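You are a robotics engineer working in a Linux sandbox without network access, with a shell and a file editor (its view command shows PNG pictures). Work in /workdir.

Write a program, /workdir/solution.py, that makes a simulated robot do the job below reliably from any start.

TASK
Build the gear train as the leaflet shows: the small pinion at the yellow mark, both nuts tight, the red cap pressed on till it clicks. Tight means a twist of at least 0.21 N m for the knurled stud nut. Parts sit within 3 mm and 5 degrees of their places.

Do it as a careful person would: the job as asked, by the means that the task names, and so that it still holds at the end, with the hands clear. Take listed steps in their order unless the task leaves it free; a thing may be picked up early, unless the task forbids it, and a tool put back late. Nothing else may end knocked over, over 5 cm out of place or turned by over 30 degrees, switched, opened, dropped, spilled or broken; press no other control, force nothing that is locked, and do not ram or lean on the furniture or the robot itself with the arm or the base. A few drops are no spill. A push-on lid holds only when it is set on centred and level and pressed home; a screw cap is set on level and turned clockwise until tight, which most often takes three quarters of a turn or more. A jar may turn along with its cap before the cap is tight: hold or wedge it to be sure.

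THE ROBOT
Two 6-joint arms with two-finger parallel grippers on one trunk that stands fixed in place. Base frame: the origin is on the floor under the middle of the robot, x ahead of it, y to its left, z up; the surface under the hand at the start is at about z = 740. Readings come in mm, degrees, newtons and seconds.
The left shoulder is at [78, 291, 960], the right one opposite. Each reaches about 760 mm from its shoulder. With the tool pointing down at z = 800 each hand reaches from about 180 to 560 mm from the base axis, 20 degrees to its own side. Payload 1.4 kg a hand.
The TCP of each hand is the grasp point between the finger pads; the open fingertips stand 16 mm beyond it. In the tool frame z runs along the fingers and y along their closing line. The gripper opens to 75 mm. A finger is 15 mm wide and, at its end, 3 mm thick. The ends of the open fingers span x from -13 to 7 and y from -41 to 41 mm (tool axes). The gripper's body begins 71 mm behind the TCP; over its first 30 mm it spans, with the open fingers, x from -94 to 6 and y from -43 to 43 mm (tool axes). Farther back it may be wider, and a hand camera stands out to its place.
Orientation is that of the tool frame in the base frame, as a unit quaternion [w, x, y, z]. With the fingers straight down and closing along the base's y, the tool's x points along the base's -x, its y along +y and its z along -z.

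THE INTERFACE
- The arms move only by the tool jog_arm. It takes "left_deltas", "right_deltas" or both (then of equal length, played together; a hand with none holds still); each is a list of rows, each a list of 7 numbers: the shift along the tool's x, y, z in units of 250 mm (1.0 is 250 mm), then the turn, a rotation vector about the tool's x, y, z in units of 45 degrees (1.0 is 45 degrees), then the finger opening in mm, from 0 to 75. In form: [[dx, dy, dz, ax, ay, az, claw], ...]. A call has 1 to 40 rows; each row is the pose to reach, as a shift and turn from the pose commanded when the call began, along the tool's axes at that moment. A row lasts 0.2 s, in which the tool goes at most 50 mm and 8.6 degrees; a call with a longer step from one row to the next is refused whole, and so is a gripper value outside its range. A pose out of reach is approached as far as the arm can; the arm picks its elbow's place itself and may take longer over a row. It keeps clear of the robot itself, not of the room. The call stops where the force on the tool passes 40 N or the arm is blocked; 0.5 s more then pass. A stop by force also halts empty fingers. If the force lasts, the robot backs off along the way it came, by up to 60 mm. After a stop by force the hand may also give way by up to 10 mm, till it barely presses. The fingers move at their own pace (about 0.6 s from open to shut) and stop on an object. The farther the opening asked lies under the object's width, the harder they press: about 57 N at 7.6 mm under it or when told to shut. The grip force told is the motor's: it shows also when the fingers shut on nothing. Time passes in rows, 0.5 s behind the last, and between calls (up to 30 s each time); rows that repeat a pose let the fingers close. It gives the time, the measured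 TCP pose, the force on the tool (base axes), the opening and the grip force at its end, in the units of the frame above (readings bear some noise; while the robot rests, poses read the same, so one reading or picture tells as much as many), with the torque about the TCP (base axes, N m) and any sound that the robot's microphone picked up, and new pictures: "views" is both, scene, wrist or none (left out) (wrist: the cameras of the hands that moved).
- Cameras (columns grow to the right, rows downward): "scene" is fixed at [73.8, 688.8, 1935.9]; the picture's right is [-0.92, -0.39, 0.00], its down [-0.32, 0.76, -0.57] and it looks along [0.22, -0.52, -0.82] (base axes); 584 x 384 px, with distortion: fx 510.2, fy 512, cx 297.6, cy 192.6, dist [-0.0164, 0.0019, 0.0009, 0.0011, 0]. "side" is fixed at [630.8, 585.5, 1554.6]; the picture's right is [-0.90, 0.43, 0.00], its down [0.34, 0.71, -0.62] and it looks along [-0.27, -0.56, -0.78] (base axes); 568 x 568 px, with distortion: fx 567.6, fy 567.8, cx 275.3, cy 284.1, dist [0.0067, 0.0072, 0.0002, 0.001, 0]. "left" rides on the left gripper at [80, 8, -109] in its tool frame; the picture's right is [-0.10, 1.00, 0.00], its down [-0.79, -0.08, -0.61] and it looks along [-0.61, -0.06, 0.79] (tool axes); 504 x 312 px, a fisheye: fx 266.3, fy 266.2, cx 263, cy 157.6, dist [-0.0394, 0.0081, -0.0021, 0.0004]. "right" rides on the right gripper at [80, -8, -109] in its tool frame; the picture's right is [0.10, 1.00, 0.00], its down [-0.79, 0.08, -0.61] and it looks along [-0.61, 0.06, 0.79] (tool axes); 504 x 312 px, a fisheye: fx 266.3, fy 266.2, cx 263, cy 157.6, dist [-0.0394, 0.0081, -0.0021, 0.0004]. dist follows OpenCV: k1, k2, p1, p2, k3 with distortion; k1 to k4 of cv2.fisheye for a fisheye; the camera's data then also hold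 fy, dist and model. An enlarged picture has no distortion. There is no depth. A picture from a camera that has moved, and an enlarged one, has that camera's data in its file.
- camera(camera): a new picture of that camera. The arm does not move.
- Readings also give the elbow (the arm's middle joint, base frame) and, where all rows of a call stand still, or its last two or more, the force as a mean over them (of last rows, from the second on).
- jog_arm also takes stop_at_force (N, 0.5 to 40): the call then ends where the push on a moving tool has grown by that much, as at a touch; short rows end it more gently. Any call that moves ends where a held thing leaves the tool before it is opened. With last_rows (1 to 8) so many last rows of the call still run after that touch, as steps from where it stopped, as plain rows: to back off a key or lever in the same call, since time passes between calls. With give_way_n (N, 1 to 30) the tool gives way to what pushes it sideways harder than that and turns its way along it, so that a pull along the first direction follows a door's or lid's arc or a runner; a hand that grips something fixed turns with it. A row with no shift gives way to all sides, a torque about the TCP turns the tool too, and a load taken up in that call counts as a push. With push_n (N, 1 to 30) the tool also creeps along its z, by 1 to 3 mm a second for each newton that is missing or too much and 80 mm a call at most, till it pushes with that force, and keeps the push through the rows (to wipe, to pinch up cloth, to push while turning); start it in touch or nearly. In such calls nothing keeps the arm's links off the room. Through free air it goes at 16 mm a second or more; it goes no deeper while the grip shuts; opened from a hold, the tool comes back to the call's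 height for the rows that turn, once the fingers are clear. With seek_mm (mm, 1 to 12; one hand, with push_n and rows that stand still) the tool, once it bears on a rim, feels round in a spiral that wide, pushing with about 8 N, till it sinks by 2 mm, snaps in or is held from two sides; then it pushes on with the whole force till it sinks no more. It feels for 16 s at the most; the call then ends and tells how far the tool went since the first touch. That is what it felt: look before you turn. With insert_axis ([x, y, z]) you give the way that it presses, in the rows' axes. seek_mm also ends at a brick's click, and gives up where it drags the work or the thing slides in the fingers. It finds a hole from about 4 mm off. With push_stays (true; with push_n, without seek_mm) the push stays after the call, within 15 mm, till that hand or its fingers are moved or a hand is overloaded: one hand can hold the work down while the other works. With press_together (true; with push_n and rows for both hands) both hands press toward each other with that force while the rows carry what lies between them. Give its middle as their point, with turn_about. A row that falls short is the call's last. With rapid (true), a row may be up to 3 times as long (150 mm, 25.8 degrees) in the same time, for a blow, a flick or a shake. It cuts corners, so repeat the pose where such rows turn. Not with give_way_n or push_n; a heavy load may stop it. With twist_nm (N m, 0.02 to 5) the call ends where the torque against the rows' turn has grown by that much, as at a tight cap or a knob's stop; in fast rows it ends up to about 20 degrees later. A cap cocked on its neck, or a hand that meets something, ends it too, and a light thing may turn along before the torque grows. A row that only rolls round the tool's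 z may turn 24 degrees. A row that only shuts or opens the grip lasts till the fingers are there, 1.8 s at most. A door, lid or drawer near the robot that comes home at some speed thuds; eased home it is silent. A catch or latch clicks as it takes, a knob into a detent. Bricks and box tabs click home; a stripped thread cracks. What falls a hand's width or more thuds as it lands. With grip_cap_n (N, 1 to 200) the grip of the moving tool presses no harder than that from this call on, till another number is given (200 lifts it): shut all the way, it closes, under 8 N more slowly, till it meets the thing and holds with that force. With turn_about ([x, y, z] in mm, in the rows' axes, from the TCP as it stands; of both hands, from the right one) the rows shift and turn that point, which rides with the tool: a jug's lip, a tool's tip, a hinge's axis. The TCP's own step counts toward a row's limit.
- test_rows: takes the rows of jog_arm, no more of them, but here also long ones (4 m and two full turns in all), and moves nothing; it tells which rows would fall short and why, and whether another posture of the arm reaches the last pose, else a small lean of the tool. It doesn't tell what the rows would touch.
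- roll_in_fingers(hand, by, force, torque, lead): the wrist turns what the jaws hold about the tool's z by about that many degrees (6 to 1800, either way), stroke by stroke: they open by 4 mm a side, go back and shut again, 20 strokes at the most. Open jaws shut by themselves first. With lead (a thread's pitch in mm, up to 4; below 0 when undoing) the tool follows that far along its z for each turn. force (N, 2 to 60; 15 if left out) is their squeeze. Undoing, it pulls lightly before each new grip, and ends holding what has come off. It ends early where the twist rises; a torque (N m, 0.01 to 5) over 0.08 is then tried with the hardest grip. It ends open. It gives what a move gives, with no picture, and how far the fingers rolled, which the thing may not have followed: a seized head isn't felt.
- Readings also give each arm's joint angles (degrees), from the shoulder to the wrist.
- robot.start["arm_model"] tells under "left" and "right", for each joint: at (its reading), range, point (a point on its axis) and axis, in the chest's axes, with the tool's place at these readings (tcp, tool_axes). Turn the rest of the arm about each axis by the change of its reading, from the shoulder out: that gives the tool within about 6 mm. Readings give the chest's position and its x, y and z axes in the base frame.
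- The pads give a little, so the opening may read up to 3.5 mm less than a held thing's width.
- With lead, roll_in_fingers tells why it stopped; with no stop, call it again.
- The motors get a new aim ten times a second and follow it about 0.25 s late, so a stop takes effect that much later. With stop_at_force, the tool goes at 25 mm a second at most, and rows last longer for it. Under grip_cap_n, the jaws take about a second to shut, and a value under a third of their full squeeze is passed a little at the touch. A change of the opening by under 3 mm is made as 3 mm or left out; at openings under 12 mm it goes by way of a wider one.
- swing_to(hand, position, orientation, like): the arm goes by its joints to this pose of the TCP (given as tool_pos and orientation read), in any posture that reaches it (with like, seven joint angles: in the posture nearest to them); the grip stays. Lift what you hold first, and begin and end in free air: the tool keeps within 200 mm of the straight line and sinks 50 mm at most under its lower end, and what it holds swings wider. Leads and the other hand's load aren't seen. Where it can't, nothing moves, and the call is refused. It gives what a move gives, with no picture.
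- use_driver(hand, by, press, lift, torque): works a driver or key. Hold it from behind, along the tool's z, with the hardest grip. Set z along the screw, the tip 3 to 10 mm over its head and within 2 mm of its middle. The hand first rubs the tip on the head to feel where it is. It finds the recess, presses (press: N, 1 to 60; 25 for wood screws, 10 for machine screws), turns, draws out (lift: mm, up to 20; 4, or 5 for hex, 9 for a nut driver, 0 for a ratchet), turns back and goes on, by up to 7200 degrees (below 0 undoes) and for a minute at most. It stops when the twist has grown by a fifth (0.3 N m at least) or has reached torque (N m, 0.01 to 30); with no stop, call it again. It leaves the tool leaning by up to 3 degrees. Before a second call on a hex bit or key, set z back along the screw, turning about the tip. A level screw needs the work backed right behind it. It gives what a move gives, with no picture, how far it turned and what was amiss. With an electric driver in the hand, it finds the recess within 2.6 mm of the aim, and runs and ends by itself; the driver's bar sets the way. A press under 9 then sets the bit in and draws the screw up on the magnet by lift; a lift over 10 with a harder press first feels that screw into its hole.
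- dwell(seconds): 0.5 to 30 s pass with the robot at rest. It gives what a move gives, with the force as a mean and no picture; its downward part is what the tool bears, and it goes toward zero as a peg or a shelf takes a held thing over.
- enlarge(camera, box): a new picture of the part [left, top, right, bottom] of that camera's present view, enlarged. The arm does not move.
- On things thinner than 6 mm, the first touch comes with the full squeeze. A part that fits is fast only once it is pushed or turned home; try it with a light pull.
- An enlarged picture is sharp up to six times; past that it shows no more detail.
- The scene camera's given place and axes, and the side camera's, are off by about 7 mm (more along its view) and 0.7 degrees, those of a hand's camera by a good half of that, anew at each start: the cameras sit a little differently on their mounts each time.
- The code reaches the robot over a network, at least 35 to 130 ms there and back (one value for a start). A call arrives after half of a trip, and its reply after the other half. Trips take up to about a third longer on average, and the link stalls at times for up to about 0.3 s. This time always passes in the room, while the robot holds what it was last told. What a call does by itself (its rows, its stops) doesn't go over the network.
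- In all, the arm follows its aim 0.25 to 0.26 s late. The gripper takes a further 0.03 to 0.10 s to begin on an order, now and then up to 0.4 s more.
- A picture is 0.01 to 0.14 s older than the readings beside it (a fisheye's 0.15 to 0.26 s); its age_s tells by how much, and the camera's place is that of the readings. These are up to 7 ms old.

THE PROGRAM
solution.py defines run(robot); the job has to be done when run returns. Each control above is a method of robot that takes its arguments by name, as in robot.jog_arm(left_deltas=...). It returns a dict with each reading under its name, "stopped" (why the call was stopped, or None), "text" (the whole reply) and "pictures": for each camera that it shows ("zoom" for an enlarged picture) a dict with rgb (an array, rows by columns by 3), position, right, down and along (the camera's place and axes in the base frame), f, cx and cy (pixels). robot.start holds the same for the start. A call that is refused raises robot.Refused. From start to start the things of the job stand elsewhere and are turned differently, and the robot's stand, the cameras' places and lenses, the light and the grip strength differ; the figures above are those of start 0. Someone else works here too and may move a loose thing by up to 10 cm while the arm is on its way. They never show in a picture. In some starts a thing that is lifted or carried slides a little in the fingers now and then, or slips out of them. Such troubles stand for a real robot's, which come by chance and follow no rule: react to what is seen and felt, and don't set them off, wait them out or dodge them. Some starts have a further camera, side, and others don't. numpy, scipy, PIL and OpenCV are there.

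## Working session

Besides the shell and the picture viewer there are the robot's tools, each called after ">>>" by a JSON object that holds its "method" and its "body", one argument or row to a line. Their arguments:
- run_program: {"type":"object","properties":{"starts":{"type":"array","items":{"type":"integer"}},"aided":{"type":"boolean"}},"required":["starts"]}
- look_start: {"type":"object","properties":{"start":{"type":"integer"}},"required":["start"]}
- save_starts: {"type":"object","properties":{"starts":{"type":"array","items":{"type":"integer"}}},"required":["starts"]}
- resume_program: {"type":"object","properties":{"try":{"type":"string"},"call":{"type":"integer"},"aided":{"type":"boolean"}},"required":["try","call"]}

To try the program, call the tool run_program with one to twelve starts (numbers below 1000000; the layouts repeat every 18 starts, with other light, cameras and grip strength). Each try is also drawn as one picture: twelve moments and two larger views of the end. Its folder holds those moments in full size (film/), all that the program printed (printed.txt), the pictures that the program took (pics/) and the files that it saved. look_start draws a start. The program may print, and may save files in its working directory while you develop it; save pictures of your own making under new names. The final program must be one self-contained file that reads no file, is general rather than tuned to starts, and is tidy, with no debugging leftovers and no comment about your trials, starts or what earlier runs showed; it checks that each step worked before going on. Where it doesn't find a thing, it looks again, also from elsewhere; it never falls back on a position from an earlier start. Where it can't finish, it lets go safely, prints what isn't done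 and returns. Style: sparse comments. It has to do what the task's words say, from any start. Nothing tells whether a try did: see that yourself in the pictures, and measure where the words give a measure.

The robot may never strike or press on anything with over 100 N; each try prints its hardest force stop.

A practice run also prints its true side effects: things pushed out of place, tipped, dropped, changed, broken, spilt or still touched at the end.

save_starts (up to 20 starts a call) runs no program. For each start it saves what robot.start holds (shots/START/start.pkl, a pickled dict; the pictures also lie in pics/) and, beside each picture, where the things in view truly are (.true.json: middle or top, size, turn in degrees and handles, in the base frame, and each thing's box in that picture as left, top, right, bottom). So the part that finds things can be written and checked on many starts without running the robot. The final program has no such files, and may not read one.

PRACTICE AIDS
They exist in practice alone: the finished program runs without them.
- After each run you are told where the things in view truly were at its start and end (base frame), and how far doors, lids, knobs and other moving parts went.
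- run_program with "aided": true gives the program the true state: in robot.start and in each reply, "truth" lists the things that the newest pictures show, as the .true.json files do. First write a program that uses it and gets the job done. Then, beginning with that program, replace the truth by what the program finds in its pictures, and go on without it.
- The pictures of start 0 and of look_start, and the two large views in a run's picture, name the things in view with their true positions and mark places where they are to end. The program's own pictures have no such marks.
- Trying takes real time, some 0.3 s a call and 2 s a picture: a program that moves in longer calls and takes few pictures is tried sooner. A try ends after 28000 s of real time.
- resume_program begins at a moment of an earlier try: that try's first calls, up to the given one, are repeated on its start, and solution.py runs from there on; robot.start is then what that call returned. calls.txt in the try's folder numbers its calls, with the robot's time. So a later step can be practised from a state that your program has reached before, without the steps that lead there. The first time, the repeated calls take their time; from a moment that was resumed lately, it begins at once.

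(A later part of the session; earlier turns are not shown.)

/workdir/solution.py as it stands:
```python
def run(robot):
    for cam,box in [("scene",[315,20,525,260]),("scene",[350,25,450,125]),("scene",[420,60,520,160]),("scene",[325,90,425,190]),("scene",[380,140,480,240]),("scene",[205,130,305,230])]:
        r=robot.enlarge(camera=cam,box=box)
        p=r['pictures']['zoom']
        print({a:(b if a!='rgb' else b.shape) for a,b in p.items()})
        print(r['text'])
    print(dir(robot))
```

View /workdir/pics/a.png

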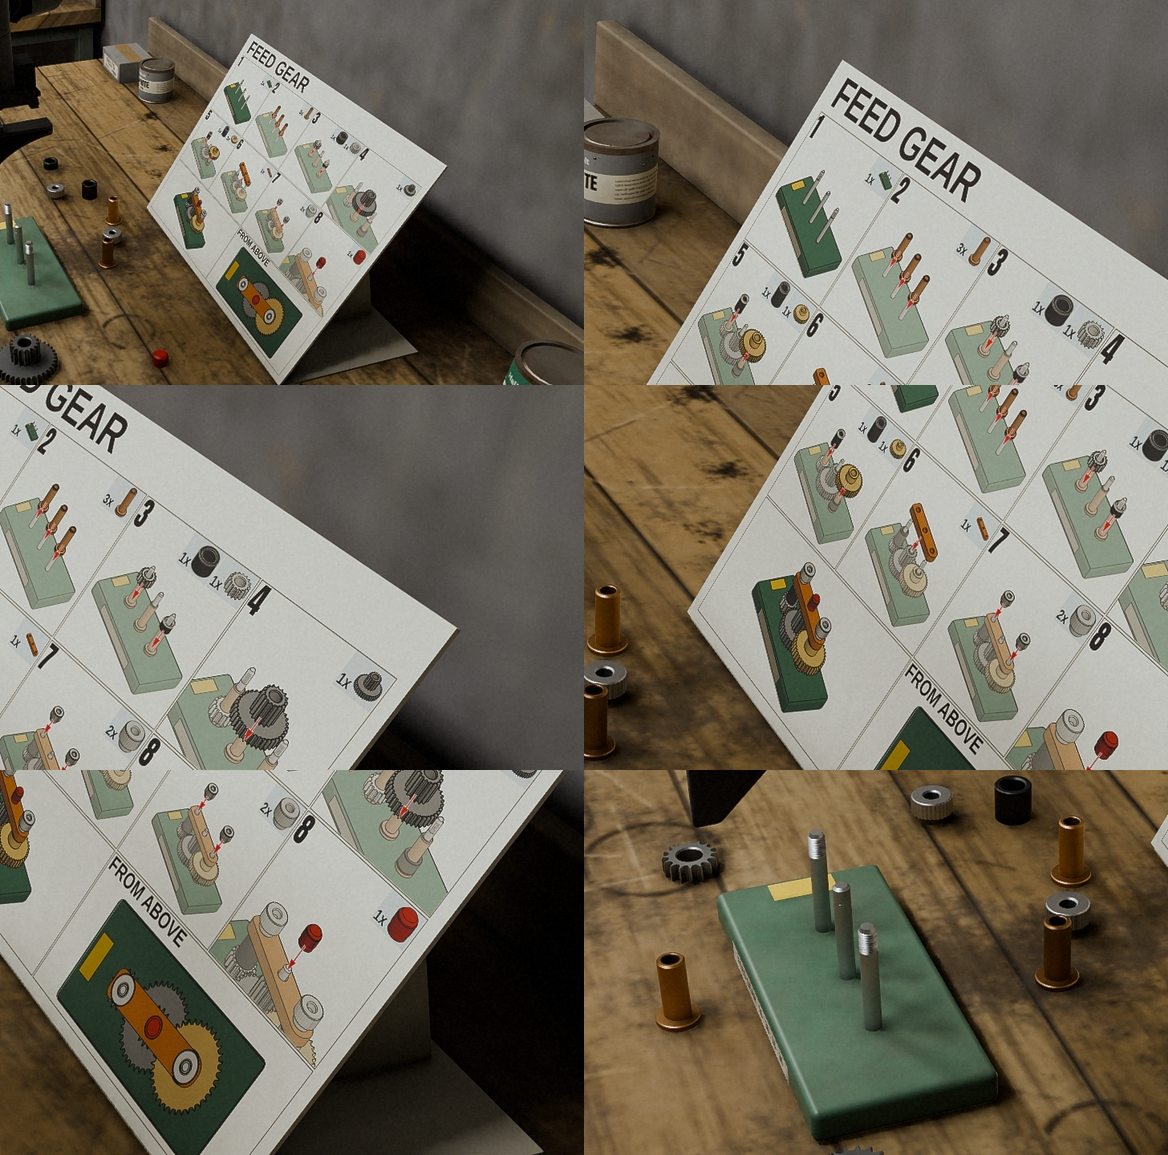

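View /workdir/runs/002_start17/film.png

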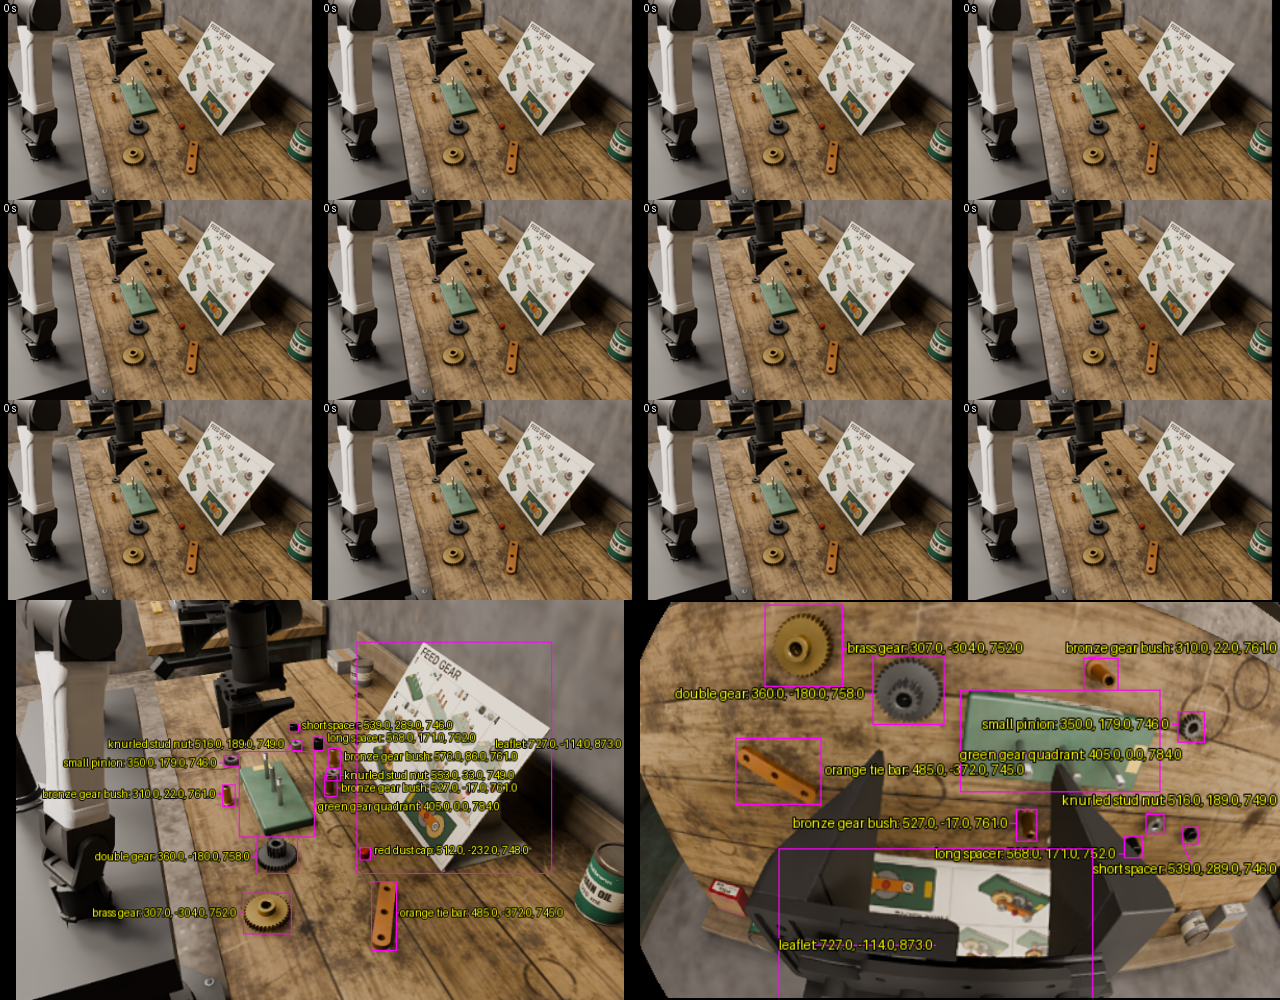

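```bash
mkdir -p /workdir/dev; cd /workdir; cat > dev/base.py <<'E'
import numpy as np, cv2, pickle, time
from scipy.spatial.transform import Rotation as Rot
np.set_printoptions(precision=2,suppress=True,linewidth=160)
def rv(v): return Rot.from_rotvec(np.asarray(v,float)).as_matrix()
def vr(R): return Rot.from_matrix(R).as_rotvec()
def qR(q): return Rot.from_quat([q[1],q[2],q[3],q[0]]).as_matrix()
DOWN=np.diag([-1.,1,-1])
def toolR(yaw,tilt=0):
    return rv([0,0,np.radians(yaw)])@rv([0,-np.radians(tilt),0])@DOWN
LOG=[]
class A:
    def __init__(s,robot,n):
        s.r=robot;s.n=n;s.upd(robot.start);s.cp=s.p.copy();s.cR=s.R.copy();s.g=75
    def upd(s,r):
        s.last=r
        s.p=np.array(r[s.n+'_tool_pos']);s.R=qR(r[s.n+'_orientation']);s.q=np.array(r[s.n+'_joint angles']);s.f=np.array(r[s.n+'_ft_force']);s.w=r[s.n+'_grip_width'];s.t=np.array(r[s.n+'_torque'])
    def rows(s,poses,**k):
        rows=[list(s.cR.T@(p-s.cp)/250)+list(vr(s.cR.T@R)/np.radians(45))+[g] for p,R,g in poses]
        r=s.r.jog_arm(**{s.n+'_deltas':[[float(x) for x in w] for w in rows]},**k)
        s.cp,s.cR,s.g=poses[-1][0].copy(),poses[-1][1].copy(),poses[-1][2]
        s.upd(r)
        LOG.append(dict(kind='move',arm=s.n,cp=s.cp,cR=s.cR,r={a:b for a,b in r.items() if a!='pictures'}))
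        if r['stopped']: print('STOP',r['text'])
        return r
    def go(s,p,R=None,g=None,step=35,hold=1,**k):
        p=np.array(p,float);R=s.cR if R is None else R;g=s.g if g is None else g
        w=vr(s.cR.T@R)
        n=int(max(1,np.ceil(np.linalg.norm(p-s.cp)/step),np.ceil(np.degrees(np.linalg.norm(w))/7)))
        poses=[(s.cp+(p-s.cp)*i/n,s.cR@rv(w*i/n),g) for i in range(1,n+1)]+[(p,R,g)]*hold
        while poses:
            r=s.rows(poses[:40],**k);poses=poses[40:]
        return r
    def show(s,tag=''):
        print(tag,s.n,'t',s.last['time'],'cmd',s.cp,'err',s.p-s.cp,'rot',np.degrees(vr(s.R@s.cR.T)),'q',s.q,'f',s.f,'tq',s.t,'w',s.w)
    def pic(s,tag=''):
        r=s.r.camera(camera=s.n)
        LOG.append(dict(kind='pic',tag=tag,arm=s.n,p=s.p,R=s.R,q=s.q,w=s.w,pic=r['pictures'][s.n],truth=r.get('truth')))
        s.cam=r['pictures'][s.n]
        return s.cam
    def zoom(s,box,tag=''):
        r=s.r.enlarge(camera=s.n,box=[int(round(b)) for b in box])
        LOG.append(dict(kind='zoom',tag=tag,arm=s.n,p=s.p,R=s.R,q=s.q,w=s.w,box=box,pic=r['pictures']['zoom'],truth=r.get('truth')))
        return r['pictures']['zoom']
def save(): pickle.dump(LOG,open('log.pkl','wb'))
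def proj(c,P):
    d=np.atleast_2d(P)-c['position'];x=d@c['right'];y=d@c['down'];z=d@c['along']
    if c.get('model')=='fisheye':
        r=np.hypot(x,y)+1e-9;t=np.arctan2(r,z);k=c['dist'];td=t*(1+k[0]*t**2+k[1]*t**4+k[2]*t**6+k[3]*t**8)
        a,b=x/r*td,y/r*td
    else: a,b=x/z,y/z
    return np.c_[c['f']*a+c['cx'],c.get('fy',c['f'])*b+c['cy']]
E
cat dev/base.py - > solution.py <<'E'
def run(robot):
    print(robot.start['truth'])
    L=A(robot,'left');R=A(robot,'right')
    t0=time.time()
    R.go([300,-330,980],toolR(0));R.show()
    L.go([405,40,900],toolR(-30));L.show()
    L.pic('plate')
    for b in [[0,0,504,312],[137,40,389,196],[200,100,326,178],[221,110,305,162],[0,0,126,78]]:
        z=L.zoom(b);print({a:(b if a!='rgb' else b.shape) for a,b in z.items()})
    print({a:(b if a!='rgb' else b.shape) for a,b in L.cam.items()})
    print(L.last['text'])
    print(time.time()-t0)
    for ax in range(3):
        for k in range(8):
            d=np.zeros(3);d[ax]=1
            L.go(L.cp+d,hold=0);L.show(f'ax{ax}+')
        for k in range(10):
            L.go(L.cp-d,hold=0);L.show(f'ax{ax}-')
    print(time.time()-t0)
    L.go([405,40,920],toolR(-30),g=0,hold=4);L.show();L.pic('shut')
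    L.zoom([200,80,326,158])
    L.go([405,40,920],toolR(-30),g=30,hold=4);L.show();L.pic('30')
    L.zoom([200,80,326,158])
    save()
E
```

```text
(no output)
```

>>> {"method": "run_program", "body": {
  "starts": [17],
  "aided": true
}}

```text
start 17: the program ran to its end; ended at 49 s after 68 calls; force stops 0; side effects: none; picture: runs/003_start17/film.png
truly, at the start (base frame, mm): bronze gear bush middle [310.0, 22.0, 761.0], turned 69.0 degrees; bronze gear bush middle [527.0, -17.0, 761.0], turned 179.0 degrees; bronze gear bush middle [576.0, 86.0, 761.0], turned 155.0 degrees; small pinion middle [350.0, 179.0, 746.0], turned -146.0 degrees; short spacer middle [539.0, 289.0, 746.0], turned -29.0 degrees; long spacer middle [568.0, 171.0, 752.0], turned 44.0 degrees; double gear middle [360.0, -180.0, 758.0], turned 95.0 degrees; brass gear middle [307.0, -304.0, 752.0], turned 106.0 degrees; orange tie bar middle [485.0, -372.0, 745.0], turned -121.0 degrees; knurled stud nut middle [553.0, 33.0, 749.0], turned -164.0 degrees; knurled stud nut middle [516.0, 189.0, 749.0], turned 21.0 degrees; red dust cap middle [512.0, -232.0, 748.0], turned 34.0 degrees; green gear quadrant middle [405.0, 0.0, 784.0], turned -90.0 degrees; leaflet middle [727.0, -114.0, 873.0], turned -92.0 degrees
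truly, at the end (base frame, mm): bronze gear bush middle [310.0, 22.0, 761.0], turned 69.0 degrees; bronze gear bush middle [527.0, -17.0, 761.0], turned 179.0 degrees; bronze gear bush middle [576.0, 86.0, 761.0], turned 155.0 degrees; small pinion middle [350.0, 179.0, 746.0], turned -146.0 degrees; short spacer middle [539.0, 289.0, 746.0], turned -29.0 degrees; long spacer middle [568.0, 171.0, 752.0], turned 44.0 degrees; double gear middle [360.0, -180.0, 758.0], turned 95.0 degrees; brass gear middle [307.0, -304.0, 752.0], turned 106.0 degrees; orange tie bar middle [485.0, -372.0, 745.0], turned -121.0 degrees; knurled stud nut middle [553.0, 33.0, 749.0], turned -164.0 degrees; knurled stud nut middle [516.0, 189.0, 749.0], turned 21.0 degrees; red dust cap middle [512.0, -232.0, 748.0], turned 34.0 degrees; green gear quadrant middle [405.0, 0.0, 784.0], turned -90.0 degrees; leaflet middle [727.0, -114.0, 873.0], turned -92.0 degrees
] err [1.  1.6 0.4] rot [-0.28 -0.16 -0.13] q [36.4 49.9  0.  50.  79.8 89.8  6.3] f [-2.2  1.8 -0.1] tq [-0.06 -0.02 -0.04] w 75.0
ax2+ left t 37.5 cmd [403.  38. 907.] err [0.4 1.8 0. ] rot [-0.25 -0.05 -0.13] q [36.4 49.9  0.  49.8 80.  89.8  6.4] f [-2.4  1.4 -0.9] tq [ 0.    0.   -0.01] w 75.0
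ax2+ left t 38.2 cmd [403.  38. 908.] err [0.8 1.5 1.4] rot [-0.28 -0.16 -0.13] q [36.4 49.9  0.  49.3 80.4 89.8  6.4] f [-2.   3.  -2.1] tq [-0.01 -0.05  0.  ] w 75.0
ax2- left t 39.0 cmd [403.  38. 907.] err [1.  1.2 2.4] rot [-0.42 -0.24 -0.13] q [36.4 49.9  0.  49.3 80.4 89.8  6.4] f [-2.5  1.8 -0.5] tq [-0.04 -0.04 -0.01] w 75.0
ax2- left t 39.7 cmd [403.  38. 906.] err [0.8 0.9 3.3] rot [-0.42 -0.24 -0.13] q [36.5 49.9  0.  49.3 80.3 89.8  6.4] f [-0.2  0.3  0.3] tq [ 0.    0.02 -0.02] w 75.0
ax2- left t 40.5 cmd [403.  38. 905.] err [0.7 0.6 4.2] rot [-0.42 -0.24 -0.13] q [36.5 49.9  0.  49.3 80.3 89.8  6.4] f [-1.1  0.9  0.2] tq [-0.03  0.   -0.04] w 75.0
ax2- left t 41.2 cmd [403.  38. 904.] err [-0.1  1.   2. ] rot [-0.25 -0.05 -0.13] q [36.5 49.9  0.  50.1 79.8 89.8  6.4] f [ 2.4 -1.1  1.4] tq [-0.01  0.03  0.  ] w 75.0
ax2- left t 42.0 cmd [403.  38. 903.] err [-0.5  1.   2.8] rot [-0.22  0.06 -0.13] q [36.5 50.   0.  50.1 79.8 89.8  6.5] f [-0.4  1.1 -0.1] tq [ 0.01  0.03 -0.03] w 75.0
ax2- left t 42.8 cmd [403.  38. 902.] err [0.4 0.4 3.6] rot [-0.28 -0.16 -0.13] q [36.5 50.   0.  50.1 79.6 89.8  6.5] f [1.3 0.3 1.5] tq [0.05 0.02 0.01] w 75.0
ax2- left t 43.5 cmd [403.  38. 901.] err [0.5 0.9 3.3] rot [-0.28 -0.16 -0.13] q [36.5 50.   0.  50.4 79.4 89.8  6.5] f [ 1.  -0.8  0.6] tq [0.03 0.02 0.  ] w 75.0
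ax2- left t 44.3 cmd [403.  38. 900.] err [-0.4  1.1  1.8] rot [-0.22  0.06 -0.13] q [36.5 50.   0.  51.  79.  89.8  6.5] f [ 2.1 -1.2  1.2] tq [0.02 0.03 0.02] w 75.0
ax2- left t 45.0 cmd [403.  38. 899.] err [-0.4  1.1  2.6] rot [-0.22  0.06 -0.13] q [36.5 50.   0.  51.  79.  89.8  6.5] f [ 0.7 -0.4  0.4] tq [-0.02  0.03 -0.02] w 75.0
ax2- left t 45.8 cmd [403.  38. 898.] err [0.1 0.6 2.9] rot [-0.25 -0.05 -0.13] q [36.5 50.   0.  51.1 78.7 89.8  6.5] f [ 0.4 -1.5  0.7] tq [ 0.    0.01 -0.02] w 75.0
47.276254653930664
 left t 47.4 cmd [405.  40. 920.] err [-1.1 -0.5  1.8] rot [-0.45 -0.35 -0.02] q [36.4 50.1  0.  46.  83.3 89.8  6.4] f [-1.9  2.1 -1.6] tq [ 0.    0.01 -0.06] w 0.0
 left t 49.2 cmd [405.  40. 920.] err [-1.1 -0.8  1.8] rot [-0.48 -0.46 -0.13] q [36.5 50.1  0.  46.  83.3 89.9  6.4] f [-2.3  1.6 -0.6] tq [-0.02 -0.01 -0.07] w 30.0
```

```bash
cd /workdir; ls runs/003_start17; sed -n 2,60p runs/003_start17/printed.txt | cut -c1-330; python3 - <<'E'
import cv2,numpy as np,glob,pickle
L=pickle.load(open('runs/003_start17/log.pkl','rb'))
ims=[cv2.resize(e['pic']['rgb'][:,:,::-1],(504,312)) for e in L if 'pic' in e]
ims+= [ims[0]*0]*2
cv2.imwrite('pics/a.png',np.vstack([np.hstack(ims[i*3:i*3+3]) for i in range(4)]))
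E
```

```text
calls.txt
film
film.png
log.pkl
pics
printed.txt
solution.py
 right t 2.2 cmd [ 300. -330.  980.] err [ 1.   1.6 -1.4] rot [0.   0.57 0.  ] q [ -5.7   3.7   0.  101.2  75.7  90.   -5.6] f [ 1.9 -0.3  0.8] tq [-0.02  0.02 -0.02] w 75.0
 left t 4.3 cmd [405.  40. 900.] err [ 1.8 -1.1  3.2] rot [-0.48 -0.46  0.93] q [36.2 50.3  0.  49.9 79.1 89.8  7.2] f [-3.   2.6 -0.7] tq [-0.04 -0.02  0.03] w 75.0
{'position': array([ 339.1,   84.7, 1011.3]), 'right': array([ 0.57,  0.82, -0.  ]), 'down': array([ 0.65, -0.44,  0.62]), 'along': array([ 0.51, -0.35, -0.78]), 'f': 117.5, 'cx': 251.8, 'cy': 251.8, 'age_s': 0.223, 'rgb': (504, 504, 3)}
{'position': array([ 339.1,   84.6, 1011.3]), 'right': array([ 0.57,  0.82, -0.  ]), 'down': array([ 0.65, -0.44,  0.62]), 'along': array([ 0.51, -0.35, -0.78]), 'f': 446.5, 'cx': 251.8, 'cy': 334.0, 'age_s': 0.206, 'rgb': (504, 504, 3)}
{'position': array([ 339.1,   84.6, 1011.3]), 'right': array([ 0.57,  0.82, -0.  ]), 'down': array([ 0.65, -0.44,  0.62]), 'along': array([ 0.51, -0.35, -0.78]), 'f': 1023.1, 'cx': 251.8, 'cy': 326.8, 'age_s': 0.199, 'rgb': (504, 504, 3)}
{'position': array([ 339.1,   84.6, 1011.3]), 'right': array([ 0.57,  0.82, -0.  ]), 'down': array([ 0.65, -0.44,  0.62]), 'along': array([ 0.51, -0.35, -0.78]), 'f': 1561.9, 'cx': 251.8, 'cy': 381.4, 'age_s': 0.216, 'rgb': (504, 504, 3)}
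{'position': array([ 339.1,   84.6, 1011.3]), 'right': array([ 0.57,  0.82, -0.  ]), 'down': array([ 0.65, -0.44,  0.62]), 'along': array([ 0.51, -0.35, -0.78]), 'f': 280.2, 'cx': 600.7, 'cy': 600.7, 'age_s': 0.199, 'rgb': (504, 504, 3)}
{'position': array([ 339.1,   84.7, 1011.3]), 'right': array([ 0.57,  0.82, -0.  ]), 'down': array([ 0.65, -0.44,  0.62]), 'along': array([ 0.51, -0.35, -0.78]), 'f': 266.3, 'cx': 263.0, 'cy': 157.6, 'fy': 266.2, 'dist': array([-0.04,  0.01, -0.  ,  0.  ]), 'model': 'fisheye', 'age_s': 0.196, 'rgb': (312, 504, 3)}
time: 4.3
left_tool_pos: [406.8, 38.9, 903.2]
left_orientation: [0.005, 0.251, 0.968, -0.003]
left_ft_force: [-3.0, 2.6, -0.7]
left_torque: [-0.04, -0.02, 0.03]
left_grip_width: 75.0
left_grasp_force: 0.1
left_joint angles: [36.2, 50.3, 0.0, 49.9, 79.1, 89.8, 7.2]
left_elbow: [240.0, 168.0, 1128.1]
right_tool_pos: [300.9, -328.5, 978.6]
right_orientation: [-0.006, 0.001, 1.0, 0.0]
right_ft_force: [1.9, -0.2, 0.5]
right_torque: [-0.04, 0.02, 0.02]
right_grip_width: 75.0
right_grasp_force: 0.0
right_joint angles: [-5.7, 3.7, 0.0, 101.3, 75.7, 90.0, -5.7]
right_elbow: [97.0, -304.0, 1223.1]
left joints allow a turn about the tool's z of: [130.0, -110.0]
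chest position: [-0.1, -0.0, 960.0]
chest axes: [[1.0, 0.0, 0.0], [0.0, 1.0, 0.0], [0.0, 0.0, 1.0]]
10.2222158908844
ax0+ left t 5.4 cmd [406.  40. 900.] err [ 1.  -1.   2.5] rot [-0.45 -0.35  0.93] q [36.2 50.5  0.  49.8 79.1 89.8  7.1] f [-4.2  2.5 -1.2] tq [-0.04  0.01  0.02] w 75.0
ax0+ left t 6.2 cmd [407.  40. 900.] err [ 0.  -1.2  2.4] rot [-0.45 -0.35  0.93] q [36.2 50.5  0.  49.8 79.1 89.8  7.1] f [-2.3  1.1 -0.3] tq [-0.02 -0.04 -0.02] w 75.0
ax0+ left t 7.0 cmd [408.  40. 900.] err [ 0.3 -1.4  2.7] rot [-0.45 -0.35  0.82] q [36.1 51.   0.  48.9 79.6 89.8  6.9] f [-2.6  2.9 -0.3] tq [-0.03 -0.02  0.01] w 75.0
ax0+ left t 7.7 cmd [409.  40. 900.] err [ 0.  -0.7  2.9] rot [-0.48 -0.46  0.82] q [36.  51.   0.  48.6 79.7 89.8  6.8] f [-2.4  1.5  0.3] tq [ 0.02 -0.04  0.04] w 75.0
ax0+ left t 8.4 cmd [410.  40. 900.] err [-0.8 -0.5  2.8] rot [-0.48 -0.46  0.82] q [36.  51.1  0.  48.6 79.7 89.8  6.7] f [-1.6  2.3 -0.2] tq [-0.02  0.01  0.03] w 75.0
ax0+ left t 9.3 cmd [411.  40. 900.] err [-0.3 -1.   2.5] rot [-0.48 -0.46  0.68] q [35.9 51.5  0.  47.9 80.  89.8  6.7] f [0.3 0.6 0.5] tq [-0.03 -0.01  0.01] w 75.0
ax0+ left t 10.1 cmd [412.  40. 900.] err [-0.7 -1.9  1.9] rot [-0.45 -0.35  0.57] q [36.  52.2  0.  46.9 80.5 89.8  6.6] f [-5.9  4.2 -1.9] tq [-0.05 -0.01  0.02] w 75.0
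ax0+ left t 10.8 cmd [413.  40. 900.] err [-0.5 -2.3  2.5] rot [-0.45 -0.35  0.45] q [36.  52.7  0.  45.9 81.  89.8  6.5] f [-4.3  2.8 -1.9] tq [-0.03 -0.04 -0.01] w 75.0
ax0- left t 11.6 cmd [412.  40. 900.] err [ 0.7 -2.6  2.8] rot [-0.48 -0.46  0.45] q [36.  52.6  0.  45.8 80.9 89.8  6.5] f [-1.5  0.6  0.5] tq [-0.05  0.   -0.04] w 75.0
ax0- left t 12.5 cmd [411.  40. 900.] err [-0.5 -0.9 -0.1] rot [-0.05  0.25  0.45] q [35.9 52.7  0.  46.5 81.  89.8  6.4] f [-1.7  1.  -0.5] tq [ 0.05 -0.02  0.03] w 75.0
ax0- left t 13.3 cmd [410.  40. 900.] err [ 0.5 -1.1  0. ] rot [-0.19  0.17  0.34] q [36.  52.7  0.  46.5 80.9 89.8  6.3] f [ 1.9 -0.3  0.6] tq [-0.01  0.04  0.04] w 75.0
ax0- left t 14.0 cmd [409.  40. 900.] err [-0.5  0.2 -2.9] rot [0.32 0.74 0.34] q [36.  52.7  0.  47.3 80.8 89.8  6.3] f [ 2.1 -1.5 -0.1] tq [0.01 0.02 0.04] w 75.0
ax0- left t 14.8 cmd [408.  40. 900.] err [-1.2  0.2 -4.9] rot [0.38 0.97 0.2 ] q [36.1 52.5  0.  48.2 80.4 89.8  6.3] f [ 2.1 -1.3  0.4] tq [0.02 0.01 0.  ] w 75.0
ax0- left t 15.6 cmd [407.  40. 900.] err [-1.2  1.  -5.1] rot [0.38 0.97 0.2 ] q [36.1 52.   0.  49.1 79.9 89.8  6.3] f [ 4.3 -3.3  0.3] tq [-0.02  0.01  0.02] w 75.0
ax0- left t 16.3 cmd [406.  40. 900.] err [-1.1  1.5 -5.7] rot [0.52 1.05 0.2 ] q [36.1 51.6  0.  49.9 79.5 89.8  6.3] f [ 3.5 -2.   0.4] tq [ 0.04  0.01 -0.01] w 75.0
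ax0- left t 17.1 cmd [405.  40. 900.] err [-0.5  1.4 -6.7] rot [0.52 1.05 0.2 ] q [36.2 51.6  0.  50.1 79.3 89.8  6.3] f [ 3.1 -2.2  0.1] tq [-0.01  0.05 -0.03] w 75.0
ax0- left t 17.8 cmd [404.  40. 900.] err [-0.2  1.9 -5.5] rot [0.38 0.97 0.09] q [36.2 51.   0.  50.9 79.1 89.8  6.3] f [ 2.6 -2.   0.6] tq [0.04 0.04 0.02] w 75.0
ax0- left t 18.6 cmd [403.  40. 900.] err [ 0.6  1.5 -6.4] rot [0.35 0.86 0.09] q [36.2 51.   0.  51.2 78.7 89.8  6.3] f [ 4.2 -3.4  1.1] tq [-0.01  0.03 -0.04] w 75.0
ax1+ left t 19.3 cmd [403.  41. 900.] err [ 0.3  1.1 -6.5] rot [0.38 0.97 0.09] q [36.2 50.9  0.  51.5 78.6 89.8  6.3] f [ 2.9 -2.1  0.5] tq [ 0.    0.03 -0.01] w 75.0
ax1+ left t 20.1 cmd [403.  42. 900.] err [-0.4  0.7 -6.4] rot [0.35 0.86 0.09] q [36.2 50.6  0.  52.  78.4 89.8  6.3] f [ 2.4 -1.4  1.2] tq [-0.02  0.03  0.  ] w 75.0
ax1+ left t 20.8 cmd [403.  43. 900.] err [-1.   0.4 -6.8] rot [0.38 0.97 0.2 ] q [36.2 50.3  0.  52.6 78.1 89.8  6.3] f [ 3.7 -2.8  0.3] tq [ 0.02  0.   -0.04] w 75.0
ax1+ left t 21.6 cmd [403.  44. 900.] err [-0.9 -0.2 -6.4] rot [0.38 0.97 0.2 ] q [36.1 50.2  0.  52.6 78.1 89.8  6.3] f [ 2.8 -2.1  0.2] tq [ 0.02  0.   -0.02] w 75.0
ax1+ left t 22.4 cmd [403.  45. 900.] err [-0.7 -0.6 -6.1] rot [0.35 0.86 0.34] q [36.  50.1  0.  52.6 78.2 89.8  6.3] f [ 2.6 -3.   0.2] tq [0.01 0.05 0.03] w 75.0
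ax1+ left t 23.1 cmd [403.  46. 900.] err [-1.7 -0.6 -6.1] rot [0.38 0.97 0.34] q [36.  49.7  0.  53.4 77.8 89.8  6.3] f [ 3.  -1.5 -0.2] tq [0.04 0.04 0.  ] w 75.0
ax1+ left t 23.9 cmd [403.  47. 900.] err [-1.5 -1.2 -6.2] rot [0.38 0.97 0.34] q [35.9 49.7  0.  53.4 77.9 89.8  6.2] f [ 2.4 -1.  -0.5] tq [ 0.03 -0.02  0.02] w 75.0
ax1+ left t 24.6 cmd [403.  48. 900.] err [-1.5 -1.6 -6. ] rot [0.35 0.86 0.2 ] q [35.9 49.4  0.  54.  77.6 89.8  6.1] f [ 3.3 -2.4  0.4] tq [-0.02 -0.01 -0.02] w 75.0
ax1- left t 25.4 cmd [403.  47. 900.] err [-1.9 -0.5 -6. ] rot [0.38 0.97 0.2 ] q [35.9 49.4  0.  54.  77.6 89.8  6.1] f [ 1.  -1.5 -0.1] tq [ 0.05 -0.01  0.04] w 75.0
ax1- left t 26.1 cmd [403.  46. 900.] err [-2.6  0.3 -6. ] rot [0.52 1.05 0.2 ] q [36.  49.4  0.  54.  77.7 89.8  6.1] f [-0.5  1.  -1.7] tq [0.01 0.   0.01] w 75.0
ax1- left t 26.9 cmd [403.  45. 900.] err [-2.   0.4 -4.9] rot [0.32 0.75 0.09] q [36.  49.4  0.  53.8 77.7 89.8  6.1] f [-1.1  1.6 -0.4] tq [-0.02  0.    0.01] w 75.0
ax1- left t 27.6 cmd [403.  44. 900.] err [-2.1  1.1 -4.9] rot [0.32 0.75 0.09] q [36.1 49.4  0.  53.7 77.7 89.8  6.2] f [-1.2  0.7 -1.1] tq [-0.01 -0.01 -0.02] w 75.0
```

View /workdir/pics/a.png

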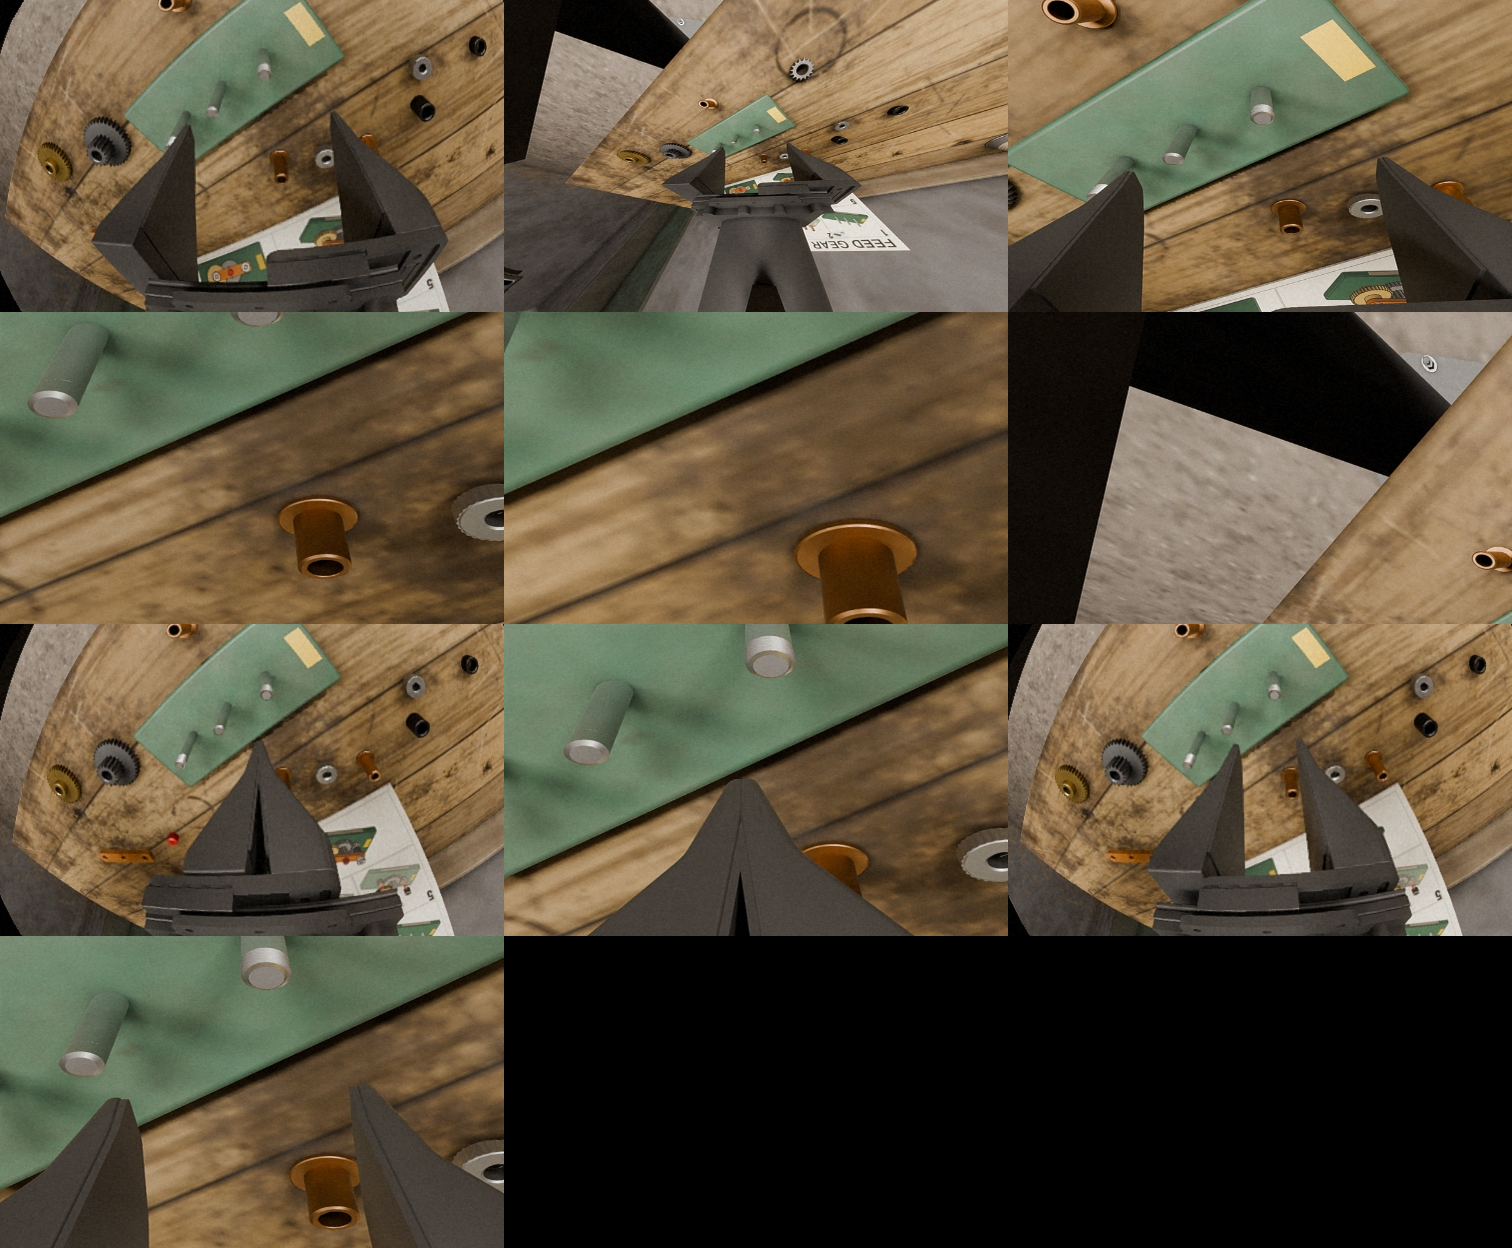

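```bash
cd /workdir; python3 - <<'E'
import sys; sys.path.insert(0,'dev')
from base import *
for st in [0,3,6,11,17]:
    s=pickle.load(open(f'shots/{st}/start.pkl','rb'))
    for n in ['left','right']:
        m=s['arm_model'][n]
        P=np.array(m['point']);Ax=np.array(m['axis']);at=np.array(m['at'])
        # bring to the zero pose
        T=np.eye(4);P0=[];A0=[]
        for j in range(7):
            P0.append(T[:3,:3]@P[j]+T[:3,3]);A0.append(T[:3,:3]@Ax[j])
            tgt=90 if j==5 else 0
            R=rv(Ax[j]*np.radians(tgt-at[j]));M=np.eye(4);M[:3,:3]=R;M[:3,3]=P[j]-R@P[j];T=T@M
        print(st,n,'pts',np.array(P0).round(1).tolist(),'tcp',T[:3,:3]@m['tcp']+T[:3,3])
        if st==0: print(np.array(A0).round(3).tolist(),(T[:3,:3]@np.array(m['tool_axes']).T).round(3).tolist(), s['chest position'])
E
python3 - <<'E'
import json,glob,numpy as np
for i in range(18):
    th={}
    for f in glob.glob(f'/workdir/shots/{i}/pics/*.true.json'):
        for t in json.load(open(f))['things']: th[(t['name'],tuple(t['centre']))]=t
    out=[]
    for k,t in sorted(th.items()):
        c=np.array(k[1][:2]);dl=np.linalg.norm(c-[60,300]);dr=np.linalg.norm(c-[60,-300])
        if k[0]!='leaflet' and (min(dl,dr)>490 or min(dl,dr)<230 or 'quad' in k[0]): out.append(f"{k[0].split()[-1]} {dl:.0f}/{dr:.0f}")
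    print(i,out)
E
```

```text
0 left pts [[60.0, 300.0, -40.9], [80.0, 300.0, -0.0], [80.0, 300.0, -0.0], [80.0, 300.0, 264.0], [20.0, 300.0, 508.9], [-19.5, 300.0, 582.9], [20.0, 300.0, 618.3]] tcp [ 64.08 299.99 749.21]
[[0.0, 0.0, -1.0], [-0.0, 1.0, 0.0], [0.0, 0.0, 0.0], [-0.0, 1.0, -0.0], [-0.0, 1.0, -0.0], [-1.0, -0.0, 0.0], [-0.0, -0.0, -1.0]] [[1.0, -0.0, 0.0], [0.0, 1.0, 0.0], [-0.0, -0.0, 1.0]] [0.0, -0.1, 960.1]
0 right pts [[60.0, -300.0, -40.9], [80.0, -300.0, 0.0], [80.0, -300.0, 0.0], [80.0, -300.0, 264.0], [20.1, -299.9, 509.0], [-19.5, -300.0, 583.0], [20.1, -300.0, 618.3]] tcp [  64.04 -300.01  749.35]
[[0.0, 0.0, 1.0], [0.0, 1.0, 0.0], [0.0, 0.0, 0.0], [0.0, 1.0, -0.0], [0.0, 1.0, -0.0], [1.0, -0.0, 0.0], [-0.0, -0.0, 1.0]] [[1.0, -0.0, -0.0], [0.0, 1.0, -0.0], [0.0, 0.0, 1.0]] [0.0, -0.1, 960.1]
3 left pts [[60.0, 300.0, -40.9], [80.0, 300.0, 0.0], [80.0, 300.0, 0.0], [80.0, 299.9, 264.0], [20.0, 300.0, 509.0], [-19.5, 300.0, 583.1], [20.0, 300.0, 618.3]] tcp [ 64.05 299.98 749.29]
3 right pts [[60.0, -300.0, -40.9], [80.0, -300.0, 0.0], [80.0, -300.0, 0.0], [80.0, -300.0, 264.0], [20.0, -299.9, 509.0], [-19.5, -299.9, 583.0], [20.0, -300.0, 618.3]] tcp [  63.95 -300.01  749.26]
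6 left pts [[60.0, 300.0, -40.9], [79.9, 300.0, 0.0], [79.9, 300.0, 0.0], [80.0, 300.0, 264.0], [20.0, 300.0, 509.0], [-19.4, 300.1, 583.0], [20.0, 300.1, 618.3]] tcp [ 64.11 300.05 749.31]
6 right pts [[60.0, -300.0, -40.9], [80.0, -299.9, 0.0], [80.0, -299.9, 0.0], [80.0, -299.9, 264.0], [20.1, -300.0, 509.1], [-19.4, -300.0, 583.0], [20.1, -300.0, 618.4]] tcp [  64.14 -300.01  749.34]
11 left pts [[60.0, 300.0, -40.9], [80.0, 300.0, 0.0], [80.0, 300.0, 0.0], [80.0, 299.9, 264.0], [19.9, 299.9, 508.9], [-19.6, 300.0, 583.0], [19.9, 300.0, 618.2]] tcp [ 63.85 299.95 749.31]
11 right pts [[60.0, -300.0, -40.9], [80.0, -300.0, 0.0], [80.0, -300.0, 0.0], [79.9, -300.0, 264.0], [19.9, -300.0, 509.0], [-19.6, -300.0, 583.1], [19.9, -300.0, 618.4]] tcp [  63.89 -300.05  749.31]
17 left pts [[60.0, 300.0, -40.9], [80.0, 300.0, 0.0], [80.0, 300.0, 0.0], [80.0, 300.0, 264.0], [19.9, 300.0, 509.0], [-19.6, 300.0, 583.0], [19.9, 300.0, 618.3]] tcp [ 63.88 300.06 749.31]
17 right pts [[60.0, -300.0, -40.9], [80.1, -300.0, 0.0], [80.1, -300.0, 0.0], [80.0, -300.0, 264.0], [20.0, -300.0, 509.0], [-19.5, -300.0, 583.0], [20.0, -300.0, 618.3]] tcp [  64.06 -300.04  749.36]
0 ['bush 621/591', 'bush 598/779', 'quadrant 491/426', 'spacer 209/626']
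1 ['bush 187/664', 'bush 194/616', 'quadrant 421/421']
2 ['quadrant 496/496', 'nut 651/874', 'spacer 550/592', 'bar 653/518', 'cap 752/504']
3 ['gear 613/177', 'quadrant 469/316', 'nut 501/525']
4 ['bush 535/775', 'quadrant 491/426', 'nut 606/623', 'bar 843/503', 'cap 691/522', 'spacer 207/567', 'pinion 524/593']
5 ['gear 709/203', 'bush 209/698', 'gear 573/207', 'quadrant 421/421']
6 ['quadrant 457/457', 'spacer 562/528', 'cap 618/497']
7 ['bush 547/517', 'quadrant 491/426']
8 ['bush 229/458', 'bush 638/747', 'quadrant 458/387', 'nut 498/643', 'cap 622/508']
9 ['gear 523/204', 'quadrant 497/356']
10 ['quadrant 528/399', 'nut 584/507', 'nut 571/713', 'pinion 518/599']
11 ['quadrant 566/510', 'nut 542/649', 'nut 601/695', 'spacer 551/772', 'bar 746/575']
12 ['bush 543/642', 'quadrant 467/528', 'nut 550/729', 'cap 711/552', 'spacer 558/839']
13 ['bush 191/529', 'quadrant 356/497', 'nut 505/828', 'bar 548/507']
14 ['bush 548/588', 'quadrant 399/528', 'cap 621/580']
15 ['bush 560/552', 'bush 491/692', 'gear 565/225', 'quadrant 491/426', 'cap 659/524']
16 ['quadrant 528/467', 'spacer 549/590', 'bar 869/492', 'cap 725/531', 'spacer 614/575', 'pinion 542/651']
17 ['bush 564/546', 'bush 559/644', 'quadrant 457/457', 'nut 561/595', 'spacer 524/693']
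```

```bash
cd /workdir; cat > dev/kin.py <<'E'
SIDE={'left':-1,'right':1}
LO=np.radians([-148,-88,2,-88,-88,-118]);HI=np.radians([148,118,175,88,88,118])
def canon(n,q):
    s=SIDE[n];return np.radians([s*q[0],q[1],q[3],q[4],s*(q[5]-90),s*q[6]])
def Rx(a): c,s=np.cos(a),np.sin(a);return np.array([[1,0,0],[0,c,-s],[0,s,c]])
def Ry(a): c,s=np.cos(a),np.sin(a);return np.array([[c,0,s],[0,1,0],[-s,0,c]])
def Rz(a): c,s=np.cos(a),np.sin(a);return np.array([[c,-s,0],[s,c,0],[0,0,1]])
def fk(n,q):
    p=np.array([60.,-300*SIDE[n],960]);R=Rz(q[0]);p=p+R@[20,0,0]
    R=R@Ry(q[1]);p=p+R@[0,0,264]
    R=R@Ry(q[2]);p=p+R@[-60,0,245]
    R=R@Ry(q[3]);p=p+R@[0,0,74]
    R=R@Rx(q[4])@Rz(q[5]);p=p+R@[44,0,166.3]
    return p,R
def ik(n,p,R):
    w=np.asarray(p,float)-R@[44,0,166.3]-[60.,-300*SIDE[n],960]
    q1=np.arctan2(w[1],w[0]);M=Rz(-q1)@R;w=Rz(-q1)@w
    pitch=np.arctan2(M[0,2],M[2,2])%(2*np.pi);N=Ry(-pitch)@M
    q6=np.arctan2(-N[1,2],N[2,2]);q7=np.arctan2(-N[0,1],N[0,0])
    x,z=w[0]-20-74*np.sin(pitch),w[2]-74*np.cos(pitch)
    a,b,off=264.,np.hypot(60,245),np.arctan2(60,245)
    c=(x*x+z*z-a*a-b*b)/(2*a*b)
    if abs(c)>1: return None
    e=np.arccos(c);q2=np.arctan2(x,z)-np.arctan2(b*np.sin(e),a+b*np.cos(e));q4=e+off
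    return np.array([q1,q2,q4,pitch-q2-q4,q6,q7])
def ok(q,m=2): return q is not None and np.all(q>LO+np.radians(m)) and np.all(q<HI-np.radians(m)) and q[2]>np.radians(22)
E
python3 - <<'E'
import sys; sys.path.insert(0,'dev')
from base import *
exec(open('dev/kin.py').read())
L=pickle.load(open('runs/003_start17/log.pkl','rb'))
for e in L[:40:6]:
    if e['kind']=='move':
        n=e['arm'];r=e['r'];q=canon(n,r[n+'_joint angles']);p,R=fk(n,q)
        print(p-r[n+'_tool_pos'],np.degrees(vr(R@qR(r[n+'_orientation']).T)),np.degrees(ik(n,p,R)-q), np.degrees(q-ik(n,e['cp'],e['cR'])))
# reach
for z in [755,790,830,880,950]:
    out=[]
    for tilt in [-20,-10,0,10,20,30,40,45,50]:
        rr=[r for r in range(60,760,2) if ok(ik('left',[60+r,300,z],toolR(0,tilt)))]
        out.append(f"{tilt}:{rr[0]}-{rr[-1]}" if rr else f'{tilt}:none')
    print(z,out)
for z in [755,830]:
    out=[]
    for yaw in [0,30,60,90,110]:
        rr=[r for r in range(60,760,2) if ok(ik('left',[60+r,300,z],toolR(yaw,0)))]
        out.append(f"{yaw}:{rr[0]}-{rr[-1]}" if rr else f'{yaw}:none')
    print(z,out)
E
```

```text
[0.3  0.   0.01] [ 0.06  0.02 -0.1 ] [-0. -0. -0.  0. -0. -0.] [ 0.33  0.8  -0.42  0.22  0.    0.43]
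[ 0.08 -0.33  0.12] [-0.04  0.1  -0.12] [ 0.  0. -0.  0.  0. -0.] [ 0.   -0.94  0.94 -0.61  0.2  -0.7 ]
[ 0.1  -0.31 -0.17] [ 0.09  0.03 -0.04] [-0.  0. -0.  0.  0. -0.] [ 0.    0.66 -1.16  0.59  0.2  -0.3 ]
[-0.52  0.16  0.35] [ 0.05 -0.04  0.01] [ 0. -0.  0. -0.  0.  0.] [ 0.23  0.77 -0.04  0.27  0.2   0.13]
[0.15 0.11 0.55] [ 0.02 -0.01 -0.04] [-0. -0. -0.  0. -0. -0.] [ 0.01  1.18 -0.7   0.41  0.2  -0.29]
[-0.13  0.45 -0.39] [0.05 0.1  0.01] [-0.  0.  0. -0.  0. -0.] [ 0.01  0.48  0.5  -0.09  0.2  -0.09]
755 ['-20:60-402', '-10:60-448', '0:64-488', '10:104-530', '20:148-574', '30:194-616', '40:236-654', '45:254-672', '50:270-690']
790 ['-20:60-394', '-10:60-444', '0:60-486', '10:76-526', '20:124-570', '30:174-612', '40:226-652', '45:248-672', '50:268-690']
830 ['-20:60-376', '-10:60-430', '0:60-478', '10:60-520', '20:60-562', '30:78-606', '40:186-648', '45:220-668', '50:250-686']
880 ['-20:60-340', '-10:60-404', '0:60-460', '10:60-506', '20:60-548', '30:60-594', '40:104-638', '45:126-658', '50:150-678']
950 ['-20:60-240', '-10:60-332', '0:60-410', '10:60-472', '20:60-520', '30:60-566', '40:74-614', '45:88-636', '50:108-658']
755 ['0:64-488', '30:68-494', '60:78-510', '90:98-530', '110:114-546']
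830 ['0:60-478', '30:60-484', '60:60-498', '90:60-520', '110:60-536']
```

```bash
cd /workdir; cat > dev/ex2.py <<'E'
CAM={'left':np.array([80,8,-109.]),'right':np.array([80,-8,-109.])}
def look(a,P,tilt,dist,tag,size,yaw=None):
    P=np.array(P,float)
    sh=np.array([60,-300*SIDE[a.n]])
    y=np.degrees(np.arctan2(*(P[:2]-sh)[::-1])) if yaw is None else yaw
    R=toolR(y,tilt)
    c=CAM[a.n];d=np.array([-0.52,0,0.85])
    p=P-R@(c+d*dist)
    if not ok(ik(a.n,p,R)) or p[2]<795: print('skip',tag,tilt,p);return
    hi=max(a.cp[2],p[2],880)
    if np.linalg.norm(p[:2]-a.cp[:2])>100:
        a.go([*a.cp[:2],hi]);a.go([*p[:2],hi],R)
    a.go(p,R,hold=2)
    cam=a.pic(tag);tr=LOG[-1]['truth']
    u=proj(cam,P)[0]
    for t in (tr['things'] if isinstance(tr,dict) else tr):
        if np.linalg.norm(np.array(t['centre'])-P)<2 and 'box' in t:
            b=t['box'];b=b[a.n] if isinstance(b,dict) else b
            u=np.array([b[0]+b[2],b[1]+b[3]])/2
    h=max(42,size/dist*266*0.75)
    a.zoom([u[0]-h,u[1]-h,u[0]+h,u[1]+h],tag)
def run(robot):
    L=A(robot,'left');R=A(robot,'right')
    th=robot.start['truth'];print(str(th)[:600])
    R.go([300,-330,980],toolR(0))
    T={'bush':([310,22,761],40),'pinion':([350,179,746],36),'short':([539,289,746],25),'long':([568,171,752],25),'nut':([516,189,749],28)}
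    for k,(P,s) in T.items():
        for tilt,dist in [(-25,215),(0,215),(25,265)]:
            look(L,P,tilt,dist,k,s)
    L.go([300,250,960],toolR(0))
    T={'double':([360,-180,758],76),'brass':([307,-304,752],76),'bar':([485,-372,745],136),'cap':([512,-232,748],19)}
    for k,(P,s) in T.items():
        for tilt,dist in [(-25,215),(0,215),(25,265)]:
            look(R,P,tilt,dist,k,s)
    R.go([300,-330,980],toolR(0))
    save()
E
cat dev/base.py dev/kin.py dev/ex2.py > solution.py
```

```text
(no output)
```

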